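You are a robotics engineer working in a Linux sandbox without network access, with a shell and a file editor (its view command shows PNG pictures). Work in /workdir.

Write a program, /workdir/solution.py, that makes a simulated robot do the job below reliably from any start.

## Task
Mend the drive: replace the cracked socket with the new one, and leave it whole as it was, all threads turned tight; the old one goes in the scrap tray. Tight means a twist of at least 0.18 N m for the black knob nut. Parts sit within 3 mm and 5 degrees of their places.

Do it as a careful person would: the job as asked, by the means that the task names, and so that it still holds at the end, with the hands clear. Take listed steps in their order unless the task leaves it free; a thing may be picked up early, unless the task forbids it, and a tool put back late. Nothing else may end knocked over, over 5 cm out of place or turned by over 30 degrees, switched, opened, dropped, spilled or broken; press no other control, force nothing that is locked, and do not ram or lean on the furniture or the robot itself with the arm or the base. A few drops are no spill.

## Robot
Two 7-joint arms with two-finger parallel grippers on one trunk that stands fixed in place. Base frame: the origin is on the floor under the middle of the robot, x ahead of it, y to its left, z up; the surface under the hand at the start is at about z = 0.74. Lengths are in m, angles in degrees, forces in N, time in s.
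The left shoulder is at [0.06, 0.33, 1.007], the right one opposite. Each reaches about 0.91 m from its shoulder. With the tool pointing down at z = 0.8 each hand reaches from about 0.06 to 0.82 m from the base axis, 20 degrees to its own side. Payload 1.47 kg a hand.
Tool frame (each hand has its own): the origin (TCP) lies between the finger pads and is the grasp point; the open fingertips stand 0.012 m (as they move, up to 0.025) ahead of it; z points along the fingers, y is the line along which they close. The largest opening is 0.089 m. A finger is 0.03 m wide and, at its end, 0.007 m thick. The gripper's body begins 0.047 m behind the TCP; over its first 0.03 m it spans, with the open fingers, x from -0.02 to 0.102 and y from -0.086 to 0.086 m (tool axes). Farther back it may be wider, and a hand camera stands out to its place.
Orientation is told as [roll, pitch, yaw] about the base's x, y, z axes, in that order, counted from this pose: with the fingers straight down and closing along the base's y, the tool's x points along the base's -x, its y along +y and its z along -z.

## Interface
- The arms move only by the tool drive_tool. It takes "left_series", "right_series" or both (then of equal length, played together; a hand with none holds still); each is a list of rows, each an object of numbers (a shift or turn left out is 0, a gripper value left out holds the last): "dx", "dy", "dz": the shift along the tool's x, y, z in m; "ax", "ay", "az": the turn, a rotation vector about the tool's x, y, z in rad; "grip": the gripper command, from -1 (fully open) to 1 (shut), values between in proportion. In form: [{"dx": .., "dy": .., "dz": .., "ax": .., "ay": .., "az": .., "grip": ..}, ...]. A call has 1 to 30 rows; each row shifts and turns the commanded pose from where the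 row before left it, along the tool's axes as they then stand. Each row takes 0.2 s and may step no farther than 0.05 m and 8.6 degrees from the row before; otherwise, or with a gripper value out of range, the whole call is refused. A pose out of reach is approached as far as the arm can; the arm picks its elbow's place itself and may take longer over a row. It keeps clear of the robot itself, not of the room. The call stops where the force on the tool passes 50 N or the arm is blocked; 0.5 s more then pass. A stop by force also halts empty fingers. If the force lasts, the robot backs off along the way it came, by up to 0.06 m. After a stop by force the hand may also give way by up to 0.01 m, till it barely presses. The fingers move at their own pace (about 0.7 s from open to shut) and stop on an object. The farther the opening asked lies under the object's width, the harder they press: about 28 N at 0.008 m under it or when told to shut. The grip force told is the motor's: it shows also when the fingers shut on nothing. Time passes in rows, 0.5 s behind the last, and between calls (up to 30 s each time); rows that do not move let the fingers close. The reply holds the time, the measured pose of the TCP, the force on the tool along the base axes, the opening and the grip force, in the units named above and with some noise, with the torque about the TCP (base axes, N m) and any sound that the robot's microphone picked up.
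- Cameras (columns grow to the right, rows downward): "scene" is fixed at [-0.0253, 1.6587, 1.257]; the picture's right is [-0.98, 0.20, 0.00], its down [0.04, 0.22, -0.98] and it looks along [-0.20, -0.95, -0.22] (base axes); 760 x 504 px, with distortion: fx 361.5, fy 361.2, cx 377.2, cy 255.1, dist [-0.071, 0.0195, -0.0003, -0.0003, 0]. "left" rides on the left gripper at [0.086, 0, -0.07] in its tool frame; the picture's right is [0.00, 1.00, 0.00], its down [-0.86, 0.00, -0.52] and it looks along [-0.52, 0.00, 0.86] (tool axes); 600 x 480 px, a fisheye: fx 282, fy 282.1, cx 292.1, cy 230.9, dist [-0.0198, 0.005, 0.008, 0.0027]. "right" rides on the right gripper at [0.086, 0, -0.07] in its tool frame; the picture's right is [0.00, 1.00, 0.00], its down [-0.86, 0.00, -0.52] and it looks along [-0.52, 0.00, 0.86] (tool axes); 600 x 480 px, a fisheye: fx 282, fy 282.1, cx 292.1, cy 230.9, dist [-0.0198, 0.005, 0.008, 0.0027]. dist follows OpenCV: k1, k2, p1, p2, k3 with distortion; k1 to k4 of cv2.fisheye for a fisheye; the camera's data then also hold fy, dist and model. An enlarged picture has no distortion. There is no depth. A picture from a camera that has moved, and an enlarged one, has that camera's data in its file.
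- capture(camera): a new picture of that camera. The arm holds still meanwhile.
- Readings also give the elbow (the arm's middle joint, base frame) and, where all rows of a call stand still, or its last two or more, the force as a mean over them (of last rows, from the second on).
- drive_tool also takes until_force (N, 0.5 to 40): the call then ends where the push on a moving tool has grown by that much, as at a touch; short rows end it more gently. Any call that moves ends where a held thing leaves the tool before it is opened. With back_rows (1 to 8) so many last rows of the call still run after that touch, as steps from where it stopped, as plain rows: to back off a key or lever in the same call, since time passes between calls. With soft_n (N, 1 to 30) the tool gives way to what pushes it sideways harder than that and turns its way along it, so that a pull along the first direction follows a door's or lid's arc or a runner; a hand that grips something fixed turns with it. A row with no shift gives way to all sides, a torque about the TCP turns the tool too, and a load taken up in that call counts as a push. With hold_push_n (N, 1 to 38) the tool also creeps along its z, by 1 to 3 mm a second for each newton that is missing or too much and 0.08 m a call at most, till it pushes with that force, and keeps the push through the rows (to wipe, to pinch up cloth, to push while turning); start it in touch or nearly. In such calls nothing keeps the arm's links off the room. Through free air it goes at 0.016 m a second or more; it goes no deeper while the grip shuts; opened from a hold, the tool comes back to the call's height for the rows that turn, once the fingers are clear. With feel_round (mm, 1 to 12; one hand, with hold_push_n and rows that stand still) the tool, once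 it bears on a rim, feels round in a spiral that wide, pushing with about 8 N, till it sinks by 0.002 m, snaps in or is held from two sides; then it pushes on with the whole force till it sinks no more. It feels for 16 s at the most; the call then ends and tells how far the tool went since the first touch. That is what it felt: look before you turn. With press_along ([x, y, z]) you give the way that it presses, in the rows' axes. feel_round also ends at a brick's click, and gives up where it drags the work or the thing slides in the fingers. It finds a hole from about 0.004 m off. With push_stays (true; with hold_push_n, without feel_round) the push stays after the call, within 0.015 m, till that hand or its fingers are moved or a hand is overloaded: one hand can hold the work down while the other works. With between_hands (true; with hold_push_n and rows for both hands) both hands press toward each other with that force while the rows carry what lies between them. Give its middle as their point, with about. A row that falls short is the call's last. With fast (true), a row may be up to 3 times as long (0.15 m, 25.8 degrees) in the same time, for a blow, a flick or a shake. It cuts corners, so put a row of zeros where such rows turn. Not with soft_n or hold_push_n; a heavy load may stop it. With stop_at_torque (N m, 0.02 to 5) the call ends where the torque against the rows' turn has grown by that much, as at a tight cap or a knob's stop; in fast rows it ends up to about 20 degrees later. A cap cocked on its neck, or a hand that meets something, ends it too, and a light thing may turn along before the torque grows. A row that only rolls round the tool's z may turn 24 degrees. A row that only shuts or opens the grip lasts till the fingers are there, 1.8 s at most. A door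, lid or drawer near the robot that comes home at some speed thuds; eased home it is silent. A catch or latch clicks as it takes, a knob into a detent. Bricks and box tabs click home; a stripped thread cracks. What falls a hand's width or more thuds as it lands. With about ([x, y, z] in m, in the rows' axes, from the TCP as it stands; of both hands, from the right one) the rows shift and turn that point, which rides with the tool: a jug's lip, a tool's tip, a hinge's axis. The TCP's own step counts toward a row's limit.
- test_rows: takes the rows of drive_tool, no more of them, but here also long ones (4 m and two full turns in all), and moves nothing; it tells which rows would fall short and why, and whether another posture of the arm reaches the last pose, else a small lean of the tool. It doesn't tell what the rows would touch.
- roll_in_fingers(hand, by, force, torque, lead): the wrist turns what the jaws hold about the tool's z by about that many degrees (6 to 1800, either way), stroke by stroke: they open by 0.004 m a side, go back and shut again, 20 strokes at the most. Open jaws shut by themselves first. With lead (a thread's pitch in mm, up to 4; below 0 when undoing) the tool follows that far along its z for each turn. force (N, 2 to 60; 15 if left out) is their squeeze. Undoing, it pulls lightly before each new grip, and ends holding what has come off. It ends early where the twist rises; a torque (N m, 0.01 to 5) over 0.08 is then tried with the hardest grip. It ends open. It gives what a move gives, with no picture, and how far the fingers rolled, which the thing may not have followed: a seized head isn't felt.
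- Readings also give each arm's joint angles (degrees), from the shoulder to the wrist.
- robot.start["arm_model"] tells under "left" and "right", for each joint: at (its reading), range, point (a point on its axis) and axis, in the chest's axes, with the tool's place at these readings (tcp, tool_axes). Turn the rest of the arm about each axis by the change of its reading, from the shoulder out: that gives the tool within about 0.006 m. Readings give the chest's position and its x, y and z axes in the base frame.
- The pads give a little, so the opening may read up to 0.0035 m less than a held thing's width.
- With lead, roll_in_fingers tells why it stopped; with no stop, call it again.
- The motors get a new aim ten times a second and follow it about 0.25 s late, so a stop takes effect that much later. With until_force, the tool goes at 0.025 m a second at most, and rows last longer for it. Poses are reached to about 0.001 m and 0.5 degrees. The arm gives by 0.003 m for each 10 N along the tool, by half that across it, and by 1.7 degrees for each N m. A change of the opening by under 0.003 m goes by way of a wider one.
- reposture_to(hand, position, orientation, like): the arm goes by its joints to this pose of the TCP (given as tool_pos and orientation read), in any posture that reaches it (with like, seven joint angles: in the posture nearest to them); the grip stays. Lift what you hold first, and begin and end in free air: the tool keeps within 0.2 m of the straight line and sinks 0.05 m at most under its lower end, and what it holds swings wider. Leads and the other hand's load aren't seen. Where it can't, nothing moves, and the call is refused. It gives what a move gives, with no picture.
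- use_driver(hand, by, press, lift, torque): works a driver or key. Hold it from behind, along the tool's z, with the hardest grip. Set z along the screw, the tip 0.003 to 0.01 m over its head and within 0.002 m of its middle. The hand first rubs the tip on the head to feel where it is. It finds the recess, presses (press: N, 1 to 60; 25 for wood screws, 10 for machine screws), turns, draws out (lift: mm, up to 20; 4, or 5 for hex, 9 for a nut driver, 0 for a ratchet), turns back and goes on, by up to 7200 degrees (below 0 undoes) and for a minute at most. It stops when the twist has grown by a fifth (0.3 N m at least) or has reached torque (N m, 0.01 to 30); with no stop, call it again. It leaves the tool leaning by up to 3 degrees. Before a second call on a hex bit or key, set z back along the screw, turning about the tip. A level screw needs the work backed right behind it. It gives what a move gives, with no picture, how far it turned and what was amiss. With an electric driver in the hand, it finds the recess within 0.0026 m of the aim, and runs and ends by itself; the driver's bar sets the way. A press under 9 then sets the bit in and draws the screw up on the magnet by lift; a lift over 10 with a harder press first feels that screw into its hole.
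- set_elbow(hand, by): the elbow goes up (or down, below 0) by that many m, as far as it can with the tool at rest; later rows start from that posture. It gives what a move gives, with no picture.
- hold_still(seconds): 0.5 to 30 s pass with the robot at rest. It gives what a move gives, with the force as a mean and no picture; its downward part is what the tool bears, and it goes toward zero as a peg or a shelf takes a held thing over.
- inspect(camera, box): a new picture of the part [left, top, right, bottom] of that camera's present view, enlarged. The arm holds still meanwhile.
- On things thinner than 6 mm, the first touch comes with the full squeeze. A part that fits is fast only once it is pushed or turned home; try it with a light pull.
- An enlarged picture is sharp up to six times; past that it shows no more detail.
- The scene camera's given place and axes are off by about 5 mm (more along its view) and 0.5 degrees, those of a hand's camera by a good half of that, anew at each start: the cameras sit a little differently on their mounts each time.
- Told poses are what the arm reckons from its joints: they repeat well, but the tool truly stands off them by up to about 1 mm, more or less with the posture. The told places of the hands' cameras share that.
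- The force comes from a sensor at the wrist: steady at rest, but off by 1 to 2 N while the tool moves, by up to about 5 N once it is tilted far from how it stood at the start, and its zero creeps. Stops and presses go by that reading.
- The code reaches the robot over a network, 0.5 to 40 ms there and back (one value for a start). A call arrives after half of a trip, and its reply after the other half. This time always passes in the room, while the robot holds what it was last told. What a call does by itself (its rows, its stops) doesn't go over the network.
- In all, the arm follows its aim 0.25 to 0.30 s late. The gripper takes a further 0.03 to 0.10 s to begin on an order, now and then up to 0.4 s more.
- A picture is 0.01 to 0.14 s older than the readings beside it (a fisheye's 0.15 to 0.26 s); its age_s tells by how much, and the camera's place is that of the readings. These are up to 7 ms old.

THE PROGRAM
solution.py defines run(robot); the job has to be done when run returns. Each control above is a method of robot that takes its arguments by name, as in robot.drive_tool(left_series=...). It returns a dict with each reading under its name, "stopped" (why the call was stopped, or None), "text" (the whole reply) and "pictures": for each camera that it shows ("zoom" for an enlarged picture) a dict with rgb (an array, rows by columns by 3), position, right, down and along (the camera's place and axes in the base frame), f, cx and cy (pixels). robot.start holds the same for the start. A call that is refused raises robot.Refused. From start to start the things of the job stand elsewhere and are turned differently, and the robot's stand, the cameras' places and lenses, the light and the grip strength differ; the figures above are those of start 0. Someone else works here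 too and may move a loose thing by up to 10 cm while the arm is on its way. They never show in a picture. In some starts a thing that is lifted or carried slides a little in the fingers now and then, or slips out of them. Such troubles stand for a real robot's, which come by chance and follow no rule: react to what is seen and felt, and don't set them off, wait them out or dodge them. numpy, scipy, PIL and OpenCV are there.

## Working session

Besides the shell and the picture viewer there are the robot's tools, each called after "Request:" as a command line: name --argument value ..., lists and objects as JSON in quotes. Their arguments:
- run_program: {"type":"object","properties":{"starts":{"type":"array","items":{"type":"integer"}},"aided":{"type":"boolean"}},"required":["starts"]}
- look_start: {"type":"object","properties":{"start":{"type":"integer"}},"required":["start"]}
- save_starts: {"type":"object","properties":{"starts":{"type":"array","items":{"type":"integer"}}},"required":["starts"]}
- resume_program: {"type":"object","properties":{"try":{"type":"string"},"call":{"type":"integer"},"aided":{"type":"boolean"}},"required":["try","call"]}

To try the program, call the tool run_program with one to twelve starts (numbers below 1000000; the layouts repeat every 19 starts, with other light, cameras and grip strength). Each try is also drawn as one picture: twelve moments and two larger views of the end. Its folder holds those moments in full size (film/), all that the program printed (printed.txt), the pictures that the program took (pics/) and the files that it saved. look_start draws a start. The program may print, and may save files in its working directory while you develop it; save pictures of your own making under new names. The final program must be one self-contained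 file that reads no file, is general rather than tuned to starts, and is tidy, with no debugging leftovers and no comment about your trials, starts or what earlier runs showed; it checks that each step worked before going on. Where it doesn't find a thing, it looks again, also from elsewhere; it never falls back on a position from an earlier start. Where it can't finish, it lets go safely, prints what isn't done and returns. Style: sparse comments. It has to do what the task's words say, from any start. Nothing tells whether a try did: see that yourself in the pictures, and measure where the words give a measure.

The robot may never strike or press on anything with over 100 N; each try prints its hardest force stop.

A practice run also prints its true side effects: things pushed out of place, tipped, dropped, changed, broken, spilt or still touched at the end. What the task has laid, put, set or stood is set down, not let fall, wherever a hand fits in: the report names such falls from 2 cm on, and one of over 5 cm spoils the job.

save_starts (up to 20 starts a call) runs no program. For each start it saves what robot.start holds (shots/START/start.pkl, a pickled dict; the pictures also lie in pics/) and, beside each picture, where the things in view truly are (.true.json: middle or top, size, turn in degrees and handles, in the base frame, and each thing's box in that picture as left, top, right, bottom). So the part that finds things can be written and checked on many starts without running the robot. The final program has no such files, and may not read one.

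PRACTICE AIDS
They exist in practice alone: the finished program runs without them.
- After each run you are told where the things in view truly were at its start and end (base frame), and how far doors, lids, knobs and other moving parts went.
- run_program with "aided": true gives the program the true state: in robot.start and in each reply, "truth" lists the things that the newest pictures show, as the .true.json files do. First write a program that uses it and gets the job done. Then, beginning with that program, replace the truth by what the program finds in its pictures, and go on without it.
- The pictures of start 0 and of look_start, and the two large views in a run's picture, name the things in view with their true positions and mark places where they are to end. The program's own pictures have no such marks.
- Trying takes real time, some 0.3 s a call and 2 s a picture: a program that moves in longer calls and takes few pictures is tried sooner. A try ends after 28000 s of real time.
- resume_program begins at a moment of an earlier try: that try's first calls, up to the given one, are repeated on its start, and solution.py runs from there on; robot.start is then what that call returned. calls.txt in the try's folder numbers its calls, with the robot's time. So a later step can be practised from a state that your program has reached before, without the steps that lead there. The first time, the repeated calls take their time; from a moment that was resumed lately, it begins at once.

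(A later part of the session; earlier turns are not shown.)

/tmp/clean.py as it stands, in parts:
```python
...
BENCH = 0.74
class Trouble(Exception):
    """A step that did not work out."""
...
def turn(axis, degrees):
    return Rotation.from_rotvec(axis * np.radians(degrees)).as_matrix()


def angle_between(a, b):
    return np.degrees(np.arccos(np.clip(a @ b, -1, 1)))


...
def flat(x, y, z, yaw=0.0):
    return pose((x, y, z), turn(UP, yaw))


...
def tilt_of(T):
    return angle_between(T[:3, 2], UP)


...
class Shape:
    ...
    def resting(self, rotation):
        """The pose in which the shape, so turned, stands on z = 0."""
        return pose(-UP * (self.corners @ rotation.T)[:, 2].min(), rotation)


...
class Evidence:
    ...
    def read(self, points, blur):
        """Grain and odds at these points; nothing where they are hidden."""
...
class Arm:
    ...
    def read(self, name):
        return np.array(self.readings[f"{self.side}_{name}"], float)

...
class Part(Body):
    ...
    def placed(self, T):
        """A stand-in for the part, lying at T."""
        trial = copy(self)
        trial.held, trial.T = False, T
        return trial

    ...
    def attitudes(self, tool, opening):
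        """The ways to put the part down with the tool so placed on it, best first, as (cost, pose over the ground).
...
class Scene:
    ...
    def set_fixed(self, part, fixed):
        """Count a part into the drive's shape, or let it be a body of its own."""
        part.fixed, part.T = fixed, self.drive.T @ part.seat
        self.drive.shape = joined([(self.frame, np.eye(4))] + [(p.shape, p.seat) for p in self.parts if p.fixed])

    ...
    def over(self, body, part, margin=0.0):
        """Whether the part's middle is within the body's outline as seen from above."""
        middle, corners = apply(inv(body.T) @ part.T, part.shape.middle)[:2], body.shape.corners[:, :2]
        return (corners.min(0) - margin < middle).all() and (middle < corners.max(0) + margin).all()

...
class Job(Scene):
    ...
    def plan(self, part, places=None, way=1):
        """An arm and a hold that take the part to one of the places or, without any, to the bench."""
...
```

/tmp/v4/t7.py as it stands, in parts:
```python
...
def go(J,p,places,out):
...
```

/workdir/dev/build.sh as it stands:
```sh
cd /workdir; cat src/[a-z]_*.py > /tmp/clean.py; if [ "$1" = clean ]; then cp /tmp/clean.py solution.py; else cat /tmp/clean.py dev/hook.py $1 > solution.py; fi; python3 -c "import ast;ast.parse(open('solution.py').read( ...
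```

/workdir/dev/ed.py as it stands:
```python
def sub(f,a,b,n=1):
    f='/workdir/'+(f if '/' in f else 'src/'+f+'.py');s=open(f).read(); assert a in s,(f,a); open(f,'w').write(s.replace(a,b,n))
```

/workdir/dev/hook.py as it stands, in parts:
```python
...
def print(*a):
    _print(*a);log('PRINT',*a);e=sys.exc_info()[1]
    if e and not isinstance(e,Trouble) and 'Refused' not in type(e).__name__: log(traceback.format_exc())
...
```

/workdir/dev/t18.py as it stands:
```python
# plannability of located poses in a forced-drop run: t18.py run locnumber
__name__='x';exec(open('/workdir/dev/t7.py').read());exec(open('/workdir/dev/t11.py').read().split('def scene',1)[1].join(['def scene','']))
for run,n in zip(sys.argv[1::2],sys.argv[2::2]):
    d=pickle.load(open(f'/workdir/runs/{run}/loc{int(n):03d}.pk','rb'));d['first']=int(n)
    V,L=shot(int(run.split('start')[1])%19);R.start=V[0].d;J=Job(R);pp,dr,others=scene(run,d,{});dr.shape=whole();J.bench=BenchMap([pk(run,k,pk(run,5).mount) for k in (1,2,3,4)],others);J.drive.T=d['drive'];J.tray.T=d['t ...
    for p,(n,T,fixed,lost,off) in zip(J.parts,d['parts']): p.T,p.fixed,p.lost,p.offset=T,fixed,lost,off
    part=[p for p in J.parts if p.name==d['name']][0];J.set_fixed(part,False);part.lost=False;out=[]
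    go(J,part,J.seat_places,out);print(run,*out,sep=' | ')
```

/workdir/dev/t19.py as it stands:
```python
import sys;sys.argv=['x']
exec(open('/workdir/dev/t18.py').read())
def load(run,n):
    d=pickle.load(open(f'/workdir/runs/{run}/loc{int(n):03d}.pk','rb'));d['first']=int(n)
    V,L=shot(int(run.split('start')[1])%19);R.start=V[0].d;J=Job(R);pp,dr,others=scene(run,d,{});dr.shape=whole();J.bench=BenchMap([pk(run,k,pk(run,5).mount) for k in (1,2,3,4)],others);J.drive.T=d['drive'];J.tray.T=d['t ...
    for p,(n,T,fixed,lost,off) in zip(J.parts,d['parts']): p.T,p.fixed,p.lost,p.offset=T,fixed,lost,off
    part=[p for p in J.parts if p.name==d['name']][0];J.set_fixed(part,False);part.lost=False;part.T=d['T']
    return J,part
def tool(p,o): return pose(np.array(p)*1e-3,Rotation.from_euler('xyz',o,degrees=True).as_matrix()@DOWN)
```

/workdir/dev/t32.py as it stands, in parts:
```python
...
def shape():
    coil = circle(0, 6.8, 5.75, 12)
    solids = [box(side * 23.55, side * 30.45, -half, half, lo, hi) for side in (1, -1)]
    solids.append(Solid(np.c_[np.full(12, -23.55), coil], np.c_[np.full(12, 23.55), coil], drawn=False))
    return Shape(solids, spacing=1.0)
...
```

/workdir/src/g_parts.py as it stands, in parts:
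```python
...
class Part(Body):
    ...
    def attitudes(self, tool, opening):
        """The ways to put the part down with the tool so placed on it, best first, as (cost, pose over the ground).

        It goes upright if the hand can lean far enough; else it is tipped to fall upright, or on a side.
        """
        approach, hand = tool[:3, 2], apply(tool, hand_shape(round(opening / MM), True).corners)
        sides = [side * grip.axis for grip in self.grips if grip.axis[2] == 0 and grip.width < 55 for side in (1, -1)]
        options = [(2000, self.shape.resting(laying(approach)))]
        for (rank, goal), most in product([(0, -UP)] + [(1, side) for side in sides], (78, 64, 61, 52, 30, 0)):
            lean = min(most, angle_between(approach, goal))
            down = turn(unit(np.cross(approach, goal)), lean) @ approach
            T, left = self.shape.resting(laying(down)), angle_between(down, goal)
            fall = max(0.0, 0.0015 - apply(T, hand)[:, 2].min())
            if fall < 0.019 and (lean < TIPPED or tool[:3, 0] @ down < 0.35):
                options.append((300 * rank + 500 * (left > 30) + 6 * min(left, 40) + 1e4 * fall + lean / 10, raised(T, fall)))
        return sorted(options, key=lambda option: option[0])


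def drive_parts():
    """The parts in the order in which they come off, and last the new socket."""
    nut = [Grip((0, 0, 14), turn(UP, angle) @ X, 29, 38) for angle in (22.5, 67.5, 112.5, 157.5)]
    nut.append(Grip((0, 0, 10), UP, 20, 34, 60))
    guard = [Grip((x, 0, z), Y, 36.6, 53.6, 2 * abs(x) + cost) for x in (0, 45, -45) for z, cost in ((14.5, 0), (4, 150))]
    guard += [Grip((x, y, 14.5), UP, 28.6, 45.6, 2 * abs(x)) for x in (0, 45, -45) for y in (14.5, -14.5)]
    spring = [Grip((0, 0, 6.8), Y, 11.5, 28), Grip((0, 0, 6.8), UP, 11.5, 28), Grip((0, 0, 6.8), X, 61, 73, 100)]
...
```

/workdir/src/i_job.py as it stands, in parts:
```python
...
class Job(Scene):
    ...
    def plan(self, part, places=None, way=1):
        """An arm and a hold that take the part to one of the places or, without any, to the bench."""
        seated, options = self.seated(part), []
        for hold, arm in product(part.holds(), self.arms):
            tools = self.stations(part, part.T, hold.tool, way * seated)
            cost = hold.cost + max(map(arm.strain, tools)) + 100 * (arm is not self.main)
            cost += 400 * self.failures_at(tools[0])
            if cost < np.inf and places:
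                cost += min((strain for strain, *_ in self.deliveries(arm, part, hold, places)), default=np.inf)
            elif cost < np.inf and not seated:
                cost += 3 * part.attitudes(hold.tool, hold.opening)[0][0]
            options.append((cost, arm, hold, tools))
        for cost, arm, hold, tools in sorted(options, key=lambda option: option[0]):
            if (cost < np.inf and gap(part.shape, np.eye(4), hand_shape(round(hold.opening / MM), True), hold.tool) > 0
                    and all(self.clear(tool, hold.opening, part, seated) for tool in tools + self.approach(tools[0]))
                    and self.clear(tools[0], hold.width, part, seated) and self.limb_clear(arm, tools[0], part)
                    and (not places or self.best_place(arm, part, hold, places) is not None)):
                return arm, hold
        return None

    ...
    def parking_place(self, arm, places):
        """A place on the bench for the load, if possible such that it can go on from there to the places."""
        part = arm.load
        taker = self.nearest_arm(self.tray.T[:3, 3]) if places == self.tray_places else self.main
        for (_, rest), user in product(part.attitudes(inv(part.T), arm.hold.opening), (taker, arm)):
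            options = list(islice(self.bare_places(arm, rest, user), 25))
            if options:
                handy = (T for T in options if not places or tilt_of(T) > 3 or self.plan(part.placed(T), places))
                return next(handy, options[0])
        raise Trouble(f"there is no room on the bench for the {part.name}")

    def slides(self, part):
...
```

```bash
cd /workdir; python3 - <<'EOF'
exec(open('/workdir/dev/ed.py').read())
sub('g_parts','''        return sorted(options, key=lambda option: option[0])


def drive_parts''','''        return sorted(options, key=lambda option: option[0])

    def righting(self, hold):
        """The cost of putting the part down by this hold, and whether that leaves it as overturned as it is."""
        cost, T = self.attitudes(hold.tool, hold.opening)[0]
        return cost, tilt_of(self.T) > 45 and angle_between(T[2, :3], self.T[2, :3]) < 30


def drive_parts''')
sub('i_job','''                cost += 3 * part.attitudes(hold.tool, hold.opening)[0][0]
''','''                effort, in_vain = part.righting(hold)
                cost += 3 * effort + 1000 * in_vain
''')
sub('i_job','''                handy = (T for T in options if not places or tilt_of(T) > 3 or self.plan(part.placed(T), places))
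                return next(handy, options[0])
        raise Trouble(f"there is no room on the bench for the {part.name}")
''','''                return next((T for T in options if not places or self.goes_on(part.placed(T), places)), options[0])
        raise Trouble(f"there is no room on the bench for the {part.name}")

    def goes_on(self, part, places):
        """Whether a part that is let go like this falls upright, can be taken to the places, or can be turned over."""
        if 3 < tilt_of(part.T) < 45 or self.plan(part, places):
            return True
        _, hold = (tilt_of(part.T) > 45 and self.plan(part)) or (None, None)
        return hold is not None and not part.righting(hold)[1]
''')
EOF
awk 'length>128{print FILENAME": "FNR}' src/*; sed -n 20,45p dev/t7.py; cat > dev/t37.py <<'EOF'
exec(open('/workdir/dev/t19.py').read())
for k,yaw,roll,xy in [(3,0,90,(.491,.289)),(3,0,180,(.491,.289)),(3,0,270,(.491,.289)),(3,45,180,(.45,.35)),(2,0,180,(.45,.42)),(2,70,90,(.45,.42)),(0,0,180,(.491,.289))]:
    J,p=load('035_start140',67)
    if k!=3: J.set_fixed(p,True)
    p=J.parts[k];p.T=flat(*xy,BENCH,yaw)@p.shape.resting(turn(X,roll));out=[];t=time.time()
    go(J,p,J.seat_places,out);print(p.name,yaw,roll,*out,'%.0fs'%(time.time()-t),sep=' | ',flush=True)
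EOF
timeout 280 python3 dev/t37.py
```

```text
            if got is None: out.append(p.name+' FAIL ways %d'%len(ways));return
            out.append('DRAG %s l%.0f %.0fs'%((got[0]*1e3).round(),lean_of(got[2]),time.time()-t));p.T=shifted(p.T,got[0]);continue
        T=p.T@h.tool;fake(arm,T);arm.take(p,h)
        P=J.best_place(arm,p,h,places) if places else None;direct=P is not None
        if not direct: P=J.parking_place(arm,places)
        out.append('%s:%s w%.0f l%.0f>%.0f r%.0f>%.0f%s'%(p.name[:3],arm.side[0],h.width*1e3,lean_of(T),lean_of(P@h.tool),arm.roll(T),arm.roll(P@h.tool),' t%.0f z%.0f'%(tilt_of(P),1e3*(apply(P,p.shape.corners)[:,2].min()-BENCH)) if tilt_of(P)>1 else ''))
        fake(arm,P@h.tool);arm.leave()
        if direct and places==J.seat_places: J.set_fixed(p,True)
        if not direct and tilt_of(P)>1:
            d=min([-UP,*p.shape.footings[:]],key=lambda d:angle_between(d,-P[2,:3])-20*(abs(d[2])<.1 or d[2]<-.99));p.T=flat(*P[:2,3],BENCH,yaw_of(P@inv(pose(rotation=laying(d)))))@p.shape.resting(laying(d))
        if direct: return
    out.append('LOOP')
if __name__=='__main__':
  for i in map(int,sys.argv[1:]):
    J=setup(i);t=time.time();out=[]
    try:
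        for p in J.covers: go(J,p,None,out)
        go(J,J.old,J.tray_places,out)
        for p in [J.new]+J.covers[::-1]: go(J,p,J.seat_places,out)
    except Trouble as e: out.append(str(e))
    print(i,*[o for o in out if ' l0>0' not in o or ':r' in o or o[:3] in('new','cra')],len(out),'%.0fs'%(time.time()-t),sep=' | ',flush=True)
spring pack | 0 | 90 | spr:l w12 l13>61 r4>-64 t29 z9 | spr:l w12 l0>0 r8>-136 | 1s
spring pack | 0 | 180 | spr:l w61 l30>60 r47>-152 t90 z7 | spr:l w61 l0>64 r-75>-152 t26 z7 | spr:l w12 l0>0 r-1>44 | 2s
spring pack | 0 | 270 | spr:l w61 l30>60 r46>-152 | spr:l w12 l0>0 r14>44 | 1s
spring pack | 45 | 180 | spr:l w61 l30>60 r58>-152 t90 z7 | spr:l w61 l13>64 r-68>-152 t13 z6 | spr:l w12 l0>0 r-3>44 | 2s
guard | 0 | 180 | gua:l w37 l19>61 r-8>-56 t117 z0 | gua:l w29 l0>61 r-0>-56 t29 z1 | gua:l w37 l0>0 r-2>-135 | 3s
guard | 70 | 90 | gua:l w29 l0>61 r58>-64 t29 z1 | gua:l w37 l0>0 r35>-135 | 2s
first knob nut | 0 | 180 | fir:l w29 l30>60 r15>-152 t90 z0 | fir:l w20 l30>15 r4>64 t90 z0 | fir:l w29 l13>64 r-38>-152 t13 z1 | fir:l w29 l0>0 r4>81 | 5s
```

```bash
cd /workdir; cp -r src old/src_v10; bash dev/build.sh clean; cp solution.py old/solution_v10.py; python3 -m pyflakes solution.py 2>&1 | head; sed -n 1,40p solution.py; grep -n "open(\|pickle\|truth" solution.py
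```

```text
1943 solution.py
python3.13: No module named pyflakes
"""Mend the carriage drive: strip it, swap the cracked socket, and build it up again.

Poses are 4x4 matrices in metres. Shapes are given in millimetres, each part in its own frame.
"""
import re
import time
from collections import namedtuple
from contextlib import suppress
from copy import copy
from functools import cached_property, lru_cache, partial
from itertools import islice, product

import cv2
import numpy as np
from scipy.spatial import ConvexHull
from scipy.spatial.transform import Rotation

MM = 0.001
X, Y, UP = np.eye(3)
DOWN = np.diag([-1.0, 1.0, -1.0])
BENCH = 0.74


class Trouble(Exception):
    """A step that did not work out."""


def unit(vectors):
    return vectors / (np.linalg.norm(vectors, axis=-1, keepdims=True) + 1e-12)


def ramp(values, zero, one):
    return np.clip((values - zero) / (one - zero), 0, 1)


def turn(axis, degrees):
    return Rotation.from_rotvec(axis * np.radians(degrees)).as_matrix()


def angle_between(a, b):
```

Request:
run_program --starts '[402,403,404,405,406,407,408,409,410,411,412,413]'

```text
start 402: the program ran to its end; ended at 968 s after 531 calls; force stops 0; side effects: none; picture: runs/038_start402/film.png
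truly, at the start (base frame, m): drive frame middle [0.52, 0.138, 0.805], turned -99.0 degrees; new socket middle [0.547, -0.143, 0.752], turned -127.0 degrees; keeper block middle [0.519, 0.09, 0.846], turned -99.0 degrees; drive motor middle [0.517, 0.168, 0.816], turned -99.0 degrees; pulley guard middle [0.527, 0.137, 0.872], turned -99.0 degrees; tension spring pack middle [0.475, 0.118, 0.864], turned -99.0 degrees; black knob nut middle [0.544, 0.241, 0.873], turned -99.0 degrees; black knob nut middle [0.51, 0.034, 0.873], turned -99.0 degrees; cracked socket middle [0.522, 0.108, 0.828], turned -99.0 degrees; scrap tray top [0.536, -0.337, 0.744], turned -81.0 degrees; scrap tray middle [0.536, -0.337, 0.752], turned -84.0 degrees; drive leaflet middle [0.731, -0.042, 0.873], turned -87.0 degrees
truly, at the end (base frame, m): drive frame middle [0.518, 0.139, 0.805], turned -99.0 degrees; new socket middle [0.52, 0.109, 0.828], turned -100.0 degrees; keeper block middle [0.517, 0.09, 0.846], turned -99.0 degrees; drive motor middle [0.514, 0.169, 0.816], turned -99.0 degrees; pulley guard middle [0.525, 0.138, 0.872], turned -99.0 degrees; tension spring pack middle [0.472, 0.118, 0.864], turned -99.0 degrees; black knob nut middle [0.54, 0.242, 0.873], turned 65.0 degrees; black knob nut middle [0.508, 0.034, 0.873], turned 51.0 degrees; cracked socket middle [0.539, -0.342, 0.756], turned -98.0 degrees; scrap tray top [0.536, -0.337, 0.744], turned -81.0 degrees
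new socket: it found no way there; nothing moved
The drive is mended.

start 403: the program ran to its end; ended at 914 s after 508 calls; force stops 0; side effects: none; picture: runs/038_start403/film.png
truly, at the start (base frame, m): drive frame middle [0.552, 0.173, 0.805], turned -85.0 degrees; new socket middle [0.406, 0.01, 0.752], turned -172.0 degrees; keeper block middle [0.562, 0.125, 0.846], turned -85.0 degrees; drive motor middle [0.541, 0.2, 0.816], turned -85.0 degrees; pulley guard middle [0.558, 0.173, 0.872], turned -85.0 degrees; tension spring pack middle [0.513, 0.142, 0.864], turned -85.0 degrees; black knob nut middle [0.55, 0.278, 0.873], turned -85.0 degrees; black knob nut middle [0.567, 0.068, 0.873], turned -85.0 degrees; cracked socket middle [0.561, 0.144, 0.828], turned -85.0 degrees; scrap tray top [0.573, -0.069, 0.744], turned 164.0 degrees; scrap tray middle [0.573, -0.069, 0.752], turned 161.0 degrees
truly, at the end (base frame, m): drive frame middle [0.55, 0.172, 0.805], turned -85.0 degrees; new socket middle [0.559, 0.144, 0.828], turned -85.0 degrees; keeper block middle [0.561, 0.125, 0.846], turned -85.0 degrees; drive motor middle [0.54, 0.201, 0.816], turned -85.0 degrees; pulley guard middle [0.557, 0.173, 0.872], turned -85.0 degrees; tension spring pack middle [0.511, 0.142, 0.864], turned -85.0 degrees; black knob nut middle [0.548, 0.278, 0.873], turned 79.0 degrees; black knob nut middle [0.565, 0.068, 0.873], turned 39.0 degrees; cracked socket middle [0.573, -0.068, 0.756], turned -169.0 degrees; scrap tray top [0.573, -0.069, 0.744], turned 164.0 degrees
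The drive is mended.

start 404: the program ran to its end; ended at 974 s after 534 calls; force stops 0; side effects: none; picture: runs/038_start404/film.png
truly, at the start (base frame, m): drive frame middle [0.571, 0.012, 0.805], turned -91.0 degrees; new socket middle [0.472, -0.223, 0.752], turned -15.0 degrees; keeper block middle [0.577, -0.036, 0.846], turned -91.0 degrees; drive motor middle [0.563, 0.041, 0.816], turned -91.0 degrees; pulley guard middle [0.578, 0.012, 0.872], turned -91.0 degrees; tension spring pack middle [0.529, -0.015, 0.864], turned -91.0 degrees; black knob nut middle [0.58, 0.117, 0.873], turned -91.0 degrees; black knob nut middle [0.576, -0.093, 0.873], turned -91.0 degrees; cracked socket middle [0.577, -0.018, 0.828], turned -91.0 degrees; scrap tray top [0.509, -0.418, 0.744], turned -81.0 degrees
truly, at the end (base frame, m): drive frame middle [0.57, 0.012, 0.805], turned -91.0 degrees; new socket middle [0.577, -0.018, 0.828], turned -91.0 degrees; keeper block middle [0.576, -0.036, 0.846], turned -91.0 degrees; drive motor middle [0.563, 0.041, 0.816], turned -91.0 degrees; pulley guard middle [0.577, 0.012, 0.872], turned -91.0 degrees; tension spring pack middle [0.529, -0.015, 0.864], turned -91.0 degrees; black knob nut middle [0.578, 0.117, 0.873], turned 58.0 degrees; black knob nut middle [0.575, -0.093, 0.873], turned 34.0 degrees; cracked socket middle [0.512, -0.417, 0.756], turned -98.0 degrees; scrap tray top [0.509, -0.418, 0.744], turned -81.0 degrees; scrap tray middle [0.509, -0.418, 0.752], turned -84.0 degrees
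first knob nut: it slipped out of the fingers
The drive is mended.

start 405: the program ran to its end; ended at 1396 s after 726 calls; force stops 0; side effects: none; picture: runs/038_start405/film.png
truly, at the start (base frame, m): drive frame middle [0.672, 0.097, 0.805], turned -87.0 degrees; new socket middle [0.518, 0.235, 0.752], turned 47.0 degrees; keeper block middle [0.681, 0.05, 0.846], turned -87.0 degrees; drive motor middle [0.662, 0.125, 0.816], turned -87.0 degrees; pulley guard middle [0.678, 0.098, 0.872], turned -87.0 degrees; tension spring pack middle [0.632, 0.068, 0.864], turned -87.0 degrees; black knob nut middle [0.673, 0.202, 0.873], turned -87.0 degrees; black knob nut middle [0.684, -0.007, 0.873], turned -87.0 degrees; cracked socket middle [0.68, 0.068, 0.828], turned -87.0 degrees; scrap tray top [0.78, -0.171, 0.744], turned -129.0 degrees
truly, at the end (base frame, m): drive frame middle [0.671, 0.097, 0.805], turned -87.0 degrees; new socket middle [0.679, 0.068, 0.828], turned -88.0 degrees; keeper block middle [0.68, 0.049, 0.846], turned -87.0 degrees; drive motor middle [0.661, 0.125, 0.816], turned -86.0 degrees; pulley guard middle [0.678, 0.098, 0.872], turned -87.0 degrees; tension spring pack middle [0.631, 0.068, 0.864], turned -87.0 degrees; black knob nut middle [0.672, 0.203, 0.873], turned 60.0 degrees; black knob nut middle [0.683, -0.007, 0.873], turned -131.0 degrees; cracked socket middle [0.781, -0.17, 0.756], turned 78.0 degrees; scrap tray top [0.78, -0.171, 0.744], turned -129.0 degrees
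cracked socket: it slipped out of the fingers
cracked socket: the cracked socket is not where it was
The drive is mended.

start 406: the program ran to its end; ended at 907 s after 511 calls; force stops 0; side effects: none; picture: runs/038_start406/film.png
truly, at the start (base frame, m): drive frame middle [0.574, 0.179, 0.805], turned -152.0 degrees; new socket middle [0.449, -0.222, 0.752], turned -54.0 degrees; keeper block middle [0.535, 0.15, 0.846], turned -152.0 degrees; drive motor middle [0.595, 0.2, 0.816], turned -152.0 degrees; pulley guard middle [0.577, 0.173, 0.872], turned -152.0 degrees; tension spring pack middle [0.53, 0.202, 0.864], turned -152.0 degrees; black knob nut middle [0.669, 0.223, 0.873], turned -152.0 degrees; black knob nut middle [0.484, 0.123, 0.873], turned -152.0 degrees; cracked socket middle [0.551, 0.159, 0.828], turned -152.0 degrees; scrap tray top [0.665, -0.208, 0.744], turned -79.0 degrees; scrap tray middle [0.665, -0.208, 0.752], turned -82.0 degrees
truly, at the end (base frame, m): drive frame middle [0.573, 0.179, 0.805], turned -151.0 degrees; new socket middle [0.551, 0.16, 0.828], turned -151.0 degrees; keeper block middle [0.535, 0.151, 0.846], turned -152.0 degrees; drive motor middle [0.595, 0.201, 0.816], turned -151.0 degrees; pulley guard middle [0.577, 0.174, 0.872], turned -152.0 degrees; tension spring pack middle [0.529, 0.203, 0.864], turned -151.0 degrees; black knob nut middle [0.669, 0.224, 0.873], turned -25.0 degrees; black knob nut middle [0.484, 0.124, 0.873], turned -166.0 degrees; cracked socket middle [0.665, -0.208, 0.756], turned 98.0 degrees; scrap tray top [0.665, -0.208, 0.744], turned -79.0 degrees
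The drive is mended.

start 407: the program ran to its end; ended at 1409 s after 767 calls; force stops 0; side effects: none; picture: runs/038_start407/film.png
truly, at the start (base frame, m): drive frame middle [0.615, 0.238, 0.805], turned -41.0 degrees; new socket middle [0.566, -0.06, 0.752], turned 179.0 degrees; keeper block middle [0.655, 0.211, 0.846], turned -41.0 degrees; drive motor middle [0.588, 0.25, 0.816], turned -41.0 degrees; pulley guard middle [0.619, 0.242, 0.872], turned -41.0 degrees; tension spring pack middle [0.608, 0.188, 0.864], turned -41.0 degrees; black knob nut middle [0.54, 0.311, 0.873], turned -41.0 degrees; black knob nut middle [0.698, 0.174, 0.873], turned -41.0 degrees; cracked socket middle [0.641, 0.223, 0.828], turned -41.0 degrees; scrap tray top [0.693, -0.025, 0.744], turned -100.0 degrees; scrap tray middle [0.693, -0.025, 0.752], turned -103.0 degrees
truly, at the end (base frame, m): drive frame middle [0.615, 0.238, 0.805], turned -41.0 degrees; new socket middle [0.641, 0.223, 0.828], turned -41.0 degrees; keeper block middle [0.656, 0.211, 0.846], turned -41.0 degrees; drive motor middle [0.588, 0.251, 0.816], turned -42.0 degrees; pulley guard middle [0.619, 0.243, 0.872], turned -41.0 degrees; tension spring pack middle [0.608, 0.188, 0.864], turned -41.0 degrees; black knob nut middle [0.54, 0.312, 0.873], turned -55.0 degrees; black knob nut middle [0.698, 0.174, 0.873], turned -75.0 degrees; cracked socket middle [0.691, -0.026, 0.756], turned -118.0 degrees; scrap tray top [0.693, -0.025, 0.744], turned -100.0 degrees
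guard: it slipped out of the fingers
new socket: the new socket is not where it was
keeper: the keeper is not where it was
keeper: it slipped out of the fingers
motor: it slipped out of the fingers
The drive is mended.

start 408: the program ran to its end; ended at 1014 s after 559 calls; force stops 0; side effects: none; picture: runs/038_start408/film.png
truly, at the start (base frame, m): drive frame middle [0.599, 0.245, 0.805], turned -112.0 degrees; new socket middle [0.522, -0.177, 0.752], turned 171.0 degrees; keeper block middle [0.586, 0.198, 0.846], turned -112.0 degrees; drive motor middle [0.602, 0.274, 0.816], turned -112.0 degrees; pulley guard middle [0.605, 0.242, 0.872], turned -112.0 degrees; tension spring pack middle [0.55, 0.235, 0.864], turned -112.0 degrees; black knob nut middle [0.645, 0.339, 0.873], turned -112.0 degrees; black knob nut middle [0.565, 0.145, 0.873], turned -112.0 degrees; cracked socket middle [0.594, 0.215, 0.828], turned -112.0 degrees; scrap tray top [0.515, 0.001, 0.744], turned 180.0 degrees; scrap tray middle [0.515, 0.001, 0.752], turned 177.0 degrees
truly, at the end (base frame, m): drive frame middle [0.598, 0.245, 0.805], turned -112.0 degrees; new socket middle [0.594, 0.215, 0.828], turned -112.0 degrees; keeper block middle [0.587, 0.198, 0.846], turned -112.0 degrees; drive motor middle [0.601, 0.274, 0.816], turned -113.0 degrees; pulley guard middle [0.604, 0.242, 0.872], turned -112.0 degrees; tension spring pack middle [0.549, 0.235, 0.864], turned -112.0 degrees; black knob nut middle [0.644, 0.34, 0.873], turned -143.0 degrees; black knob nut middle [0.565, 0.145, 0.873], turned -164.0 degrees; cracked socket middle [0.514, 0.001, 0.756], turned -138.0 degrees; scrap tray top [0.515, 0.001, 0.744], turned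 180.0 degrees; brass thumb nut middle [0.525, -0.625, 0.748], turned -90.0 degrees
motor: it slipped out of the fingers
spring pack: it has popped out again
The drive is mended.

start 409: the program ran to its end; ended at 947 s after 513 calls; force stops 0; side effects: none; picture: runs/038_start409/film.png
truly, at the start (base frame, m): drive frame middle [0.568, 0.191, 0.805], turned -85.0 degrees; new socket middle [0.448, 0.143, 0.752], turned -48.0 degrees; keeper block middle [0.579, 0.144, 0.846], turned -85.0 degrees; drive motor middle [0.557, 0.219, 0.816], turned -85.0 degrees; pulley guard middle [0.575, 0.192, 0.872], turned -85.0 degrees; tension spring pack middle [0.53, 0.16, 0.864], turned -85.0 degrees; black knob nut middle [0.566, 0.296, 0.873], turned -85.0 degrees; black knob nut middle [0.584, 0.087, 0.873], turned -85.0 degrees; cracked socket middle [0.577, 0.162, 0.828], turned -85.0 degrees; scrap tray top [0.561, -0.026, 0.744], turned -176.0 degrees; scrap tray middle [0.561, -0.026, 0.752], turned -179.0 degrees
truly, at the end (base frame, m): drive frame middle [0.567, 0.191, 0.805], turned -85.0 degrees; new socket middle [0.576, 0.163, 0.828], turned -86.0 degrees; keeper block middle [0.578, 0.144, 0.846], turned -85.0 degrees; drive motor middle [0.557, 0.219, 0.816], turned -85.0 degrees; pulley guard middle [0.574, 0.192, 0.872], turned -85.0 degrees; tension spring pack middle [0.528, 0.16, 0.864], turned -86.0 degrees; black knob nut middle [0.565, 0.296, 0.873], turned -22.0 degrees; black knob nut middle [0.582, 0.087, 0.873], turned 64.0 degrees; cracked socket middle [0.563, -0.024, 0.756], turned -134.0 degrees; scrap tray top [0.561, -0.026, 0.744], turned -176.0 degrees; brass thumb nut middle [0.525, -0.625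, 0.748], turned -90.0 degrees
The drive is mended.

start 410: the program ran to its end; ended at 1187 s after 624 calls; force stops 0; side effects: none; picture: runs/038_start410/film.png
truly, at the start (base frame, m): drive frame middle [0.658, 0.081, 0.805], turned -65.0 degrees; new socket middle [0.48, -0.063, 0.752], turned -143.0 degrees; keeper block middle [0.684, 0.04, 0.846], turned -65.0 degrees; drive motor middle [0.638, 0.104, 0.816], turned -65.0 degrees; pulley guard middle [0.664, 0.084, 0.872], turned -65.0 degrees; tension spring pack middle [0.632, 0.039, 0.864], turned -65.0 degrees; black knob nut middle [0.619, 0.179, 0.873], turned -65.0 degrees; black knob nut middle [0.708, -0.011, 0.873], turned -65.0 degrees; cracked socket middle [0.676, 0.057, 0.828], turned -65.0 degrees; scrap tray top [0.583, -0.246, 0.744], turned -117.0 degrees; scrap tray middle [0.583, -0.246, 0.752], turned -120.0 degrees
truly, at the end (base frame, m): drive frame middle [0.657, 0.081, 0.805], turned -66.0 degrees; new socket middle [0.675, 0.057, 0.828], turned -66.0 degrees; keeper block middle [0.682, 0.04, 0.846], turned -65.0 degrees; drive motor middle [0.638, 0.103, 0.816], turned -66.0 degrees; pulley guard middle [0.664, 0.083, 0.872], turned -66.0 degrees; tension spring pack middle [0.63, 0.039, 0.864], turned -65.0 degrees; black knob nut middle [0.62, 0.18, 0.873], turned 60.0 degrees; black knob nut middle [0.706, -0.012, 0.873], turned -3.0 degrees; cracked socket middle [0.581, -0.244, 0.756], turned -91.0 degrees; scrap tray top [0.583, -0.246, 0.744], turned -117.0 degrees
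The drive is mended.

start 411: the program ran to its end; ended at 986 s after 542 calls; force stops 0; side effects: none; picture: runs/038_start411/film.png
truly, at the start (base frame, m): drive frame middle [0.55, 0.135, 0.805], turned -122.0 degrees; new socket middle [0.557, -0.112, 0.752], turned 37.0 degrees; keeper block middle [0.531, 0.091, 0.846], turned -122.0 degrees; drive motor middle [0.558, 0.164, 0.816], turned -122.0 degrees; pulley guard middle [0.556, 0.132, 0.872], turned -122.0 degrees; tension spring pack middle [0.501, 0.133, 0.864], turned -122.0 degrees; black knob nut middle [0.611, 0.221, 0.873], turned -122.0 degrees; black knob nut middle [0.501, 0.042, 0.873], turned -122.0 degrees; cracked socket middle [0.54, 0.106, 0.828], turned -122.0 degrees; scrap tray top [0.716, -0.355, 0.744], turned -126.0 degrees
truly, at the end (base frame, m): drive frame middle [0.548, 0.136, 0.805], turned -122.0 degrees; new socket middle [0.538, 0.108, 0.828], turned -122.0 degrees; keeper block middle [0.529, 0.091, 0.846], turned -122.0 degrees; drive motor middle [0.556, 0.164, 0.816], turned -122.0 degrees; pulley guard middle [0.554, 0.132, 0.872], turned -122.0 degrees; tension spring pack middle [0.499, 0.134, 0.864], turned -122.0 degrees; black knob nut middle [0.609, 0.221, 0.873], turned 26.0 degrees; black knob nut middle [0.498, 0.043, 0.873], turned 47.0 degrees; cracked socket middle [0.716, -0.354, 0.756], turned -98.0 degrees; scrap tray top [0.716, -0.355, 0.744], turned -126.0 degrees
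The drive is mended.

start 412: the program ran to its end; ended at 1031 s after 560 calls; force stops 0; side effects: none; picture: runs/038_start412/film.png
truly, at the start (base frame, m): drive frame middle [0.656, 0.112, 0.805], turned -110.0 degrees; new socket middle [0.548, -0.215, 0.752], turned 101.0 degrees; keeper block middle [0.646, 0.065, 0.846], turned -110.0 degrees; drive motor middle [0.658, 0.142, 0.816], turned -110.0 degrees; pulley guard middle [0.662, 0.11, 0.872], turned -110.0 degrees; tension spring pack middle [0.608, 0.1, 0.864], turned -110.0 degrees; black knob nut middle [0.698, 0.209, 0.873], turned -110.0 degrees; black knob nut middle [0.627, 0.011, 0.873], turned -110.0 degrees; cracked socket middle [0.652, 0.082, 0.828], turned -110.0 degrees; scrap tray top [0.753, -0.293, 0.744], turned -88.0 degrees
truly, at the end (base frame, m): drive frame middle [0.655, 0.112, 0.805], turned -110.0 degrees; new socket middle [0.652, 0.082, 0.828], turned -111.0 degrees; keeper block middle [0.645, 0.065, 0.846], turned -110.0 degrees; drive motor middle [0.658, 0.141, 0.816], turned -110.0 degrees; pulley guard middle [0.662, 0.109, 0.872], turned -110.0 degrees; tension spring pack middle [0.607, 0.101, 0.864], turned -111.0 degrees; black knob nut middle [0.698, 0.208, 0.873], turned -165.0 degrees; black knob nut middle [0.625, 0.011, 0.873], turned 54.0 degrees; cracked socket middle [0.753, -0.293, 0.756], turned -91.0 degrees; scrap tray top [0.753, -0.293, 0.744], turned -88.0 degrees
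guard: the guard is not where it was
The drive is mended.

start 413: the program ran to its end; ended at 969 s after 520 calls; force stops 0; side effects: none; picture: runs/038_start413/film.png
truly, at the start (base frame, m): drive frame middle [0.631, 0.149, 0.805], turned -91.0 degrees; new socket middle [0.456, 0.125, 0.752], turned -137.0 degrees; keeper block middle [0.636, 0.101, 0.846], turned -91.0 degrees; drive motor middle [0.623, 0.177, 0.816], turned -91.0 degrees; pulley guard middle [0.637, 0.149, 0.872], turned -91.0 degrees; tension spring pack middle [0.589, 0.122, 0.864], turned -91.0 degrees; black knob nut middle [0.639, 0.254, 0.873], turned -91.0 degrees; black knob nut middle [0.635, 0.044, 0.873], turned -91.0 degrees; cracked socket middle [0.637, 0.119, 0.828], turned -91.0 degrees; scrap tray top [0.628, -0.271, 0.744], turned -80.0 degrees
truly, at the end (base frame, m): drive frame middle [0.63, 0.149, 0.805], turned -91.0 degrees; new socket middle [0.636, 0.12, 0.828], turned -91.0 degrees; keeper block middle [0.636, 0.101, 0.846], turned -91.0 degrees; drive motor middle [0.623, 0.178, 0.816], turned -91.0 degrees; pulley guard middle [0.637, 0.149, 0.872], turned -91.0 degrees; tension spring pack middle [0.588, 0.123, 0.864], turned -92.0 degrees; black knob nut middle [0.639, 0.254, 0.873], turned 75.0 degrees; black knob nut middle [0.634, 0.044, 0.873], turned 56.0 degrees; cracked socket middle [0.628, -0.271, 0.756], turned -83.0 degrees; scrap tray top [0.628, -0.271, 0.744], turned -80.0 degrees
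The drive is mended.
```

View /workdir/runs/038_start407/film.png

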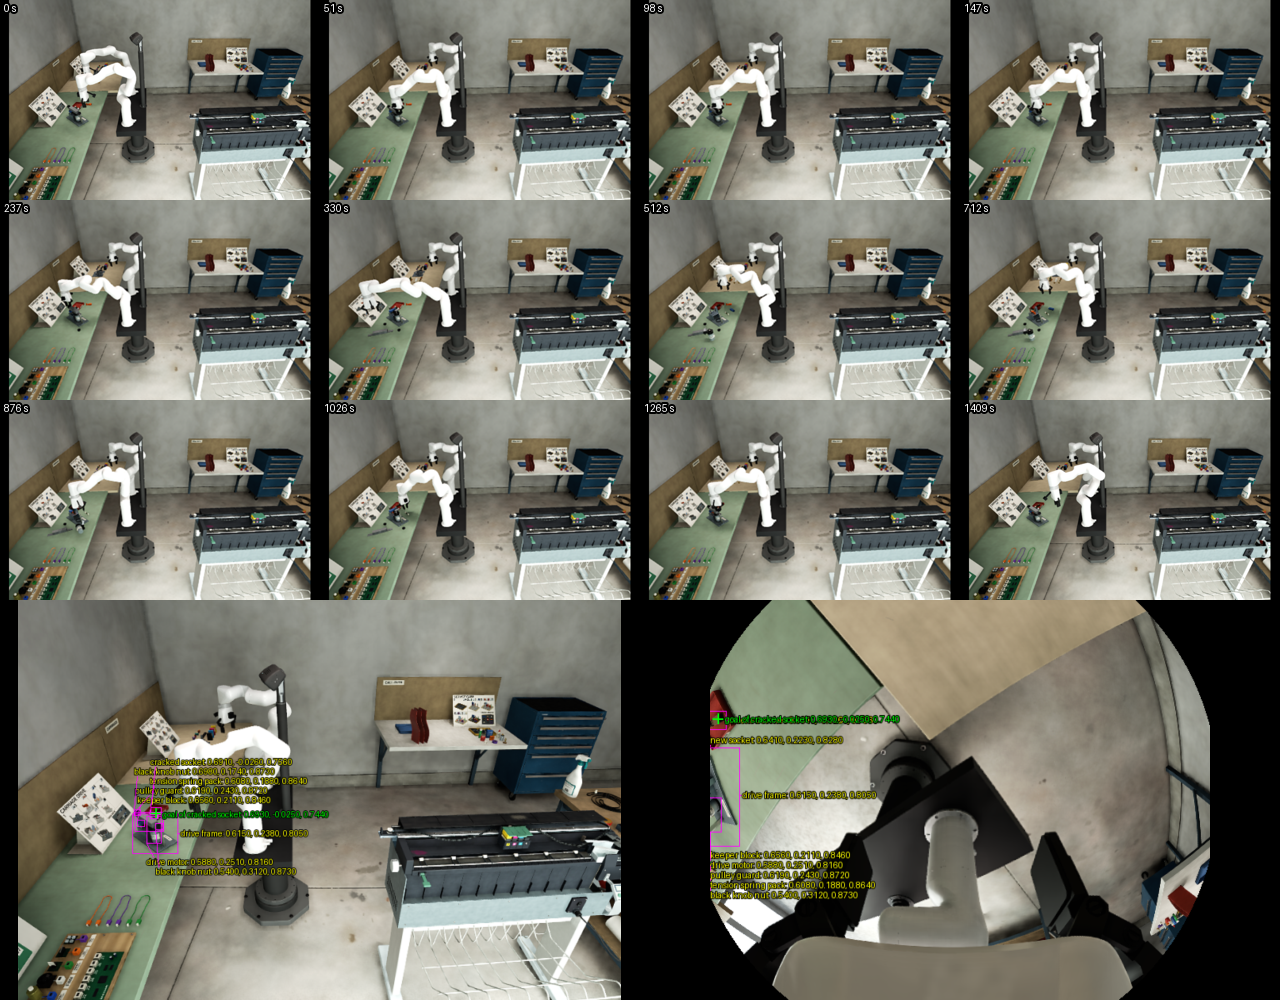

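View /workdir/runs/038_start408/film.png

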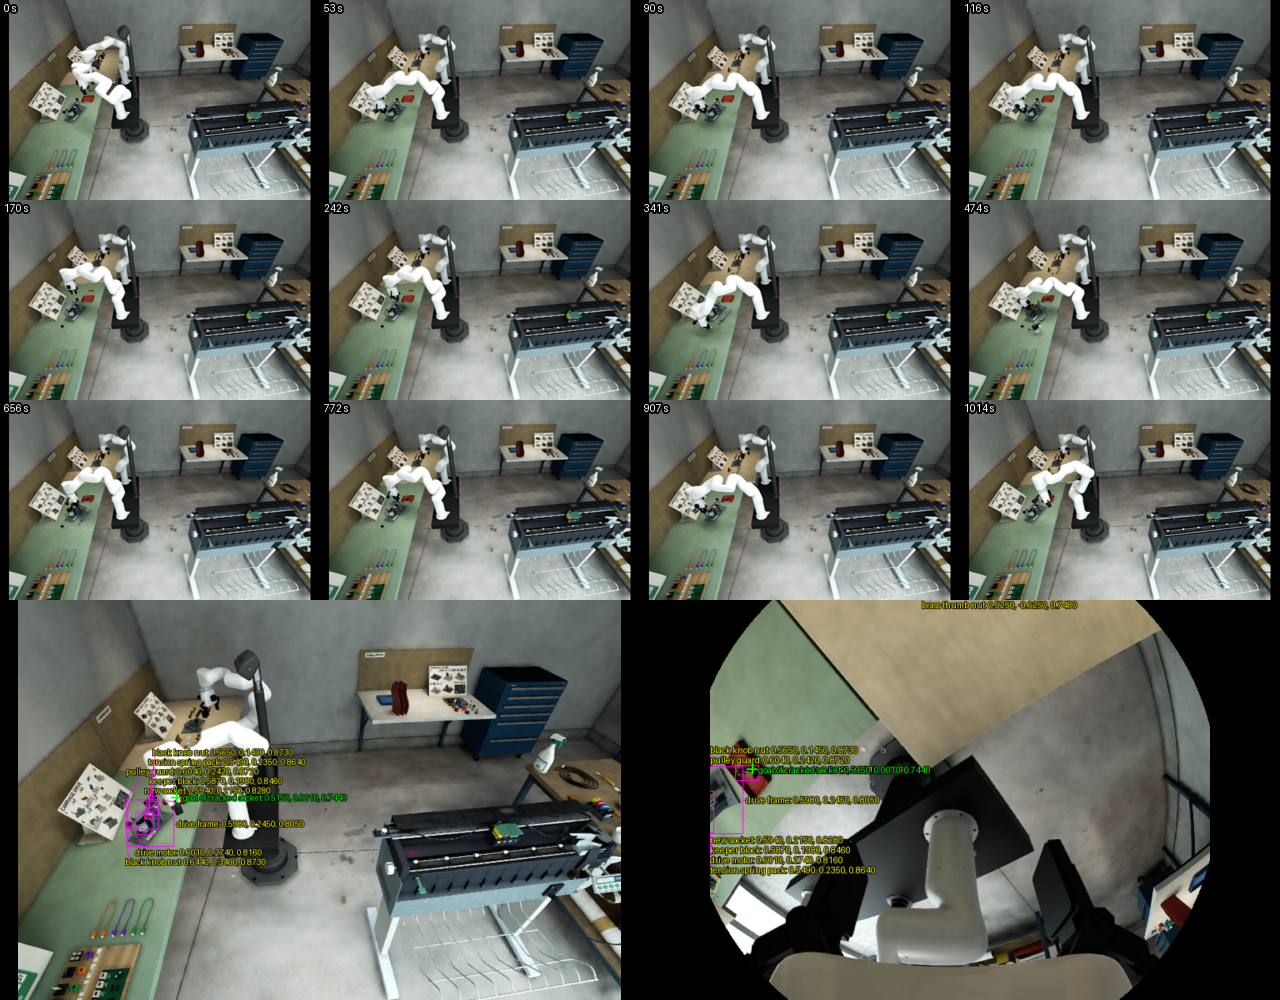

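```bash
cd /workdir; ls runs/038_start408 runs/038_start408/film; cat runs/038_start408/printed.txt; cmp solution.py old/solution_v10.py && echo same
```

```text
runs/038_start408:
calls.txt
film
film.png
pics
printed.txt
solution.py

runs/038_start408/film:
00_0s.png
01_53s.png
02_90s.png
03_116s.png
04_170s.png
05_242s.png
06_341s.png
07_474s.png
08_656s.png
09_772s.png
10_907s.png
11_1014s.png
motor: it slipped out of the fingers
spring pack: it has popped out again
The drive is mended.
same
```

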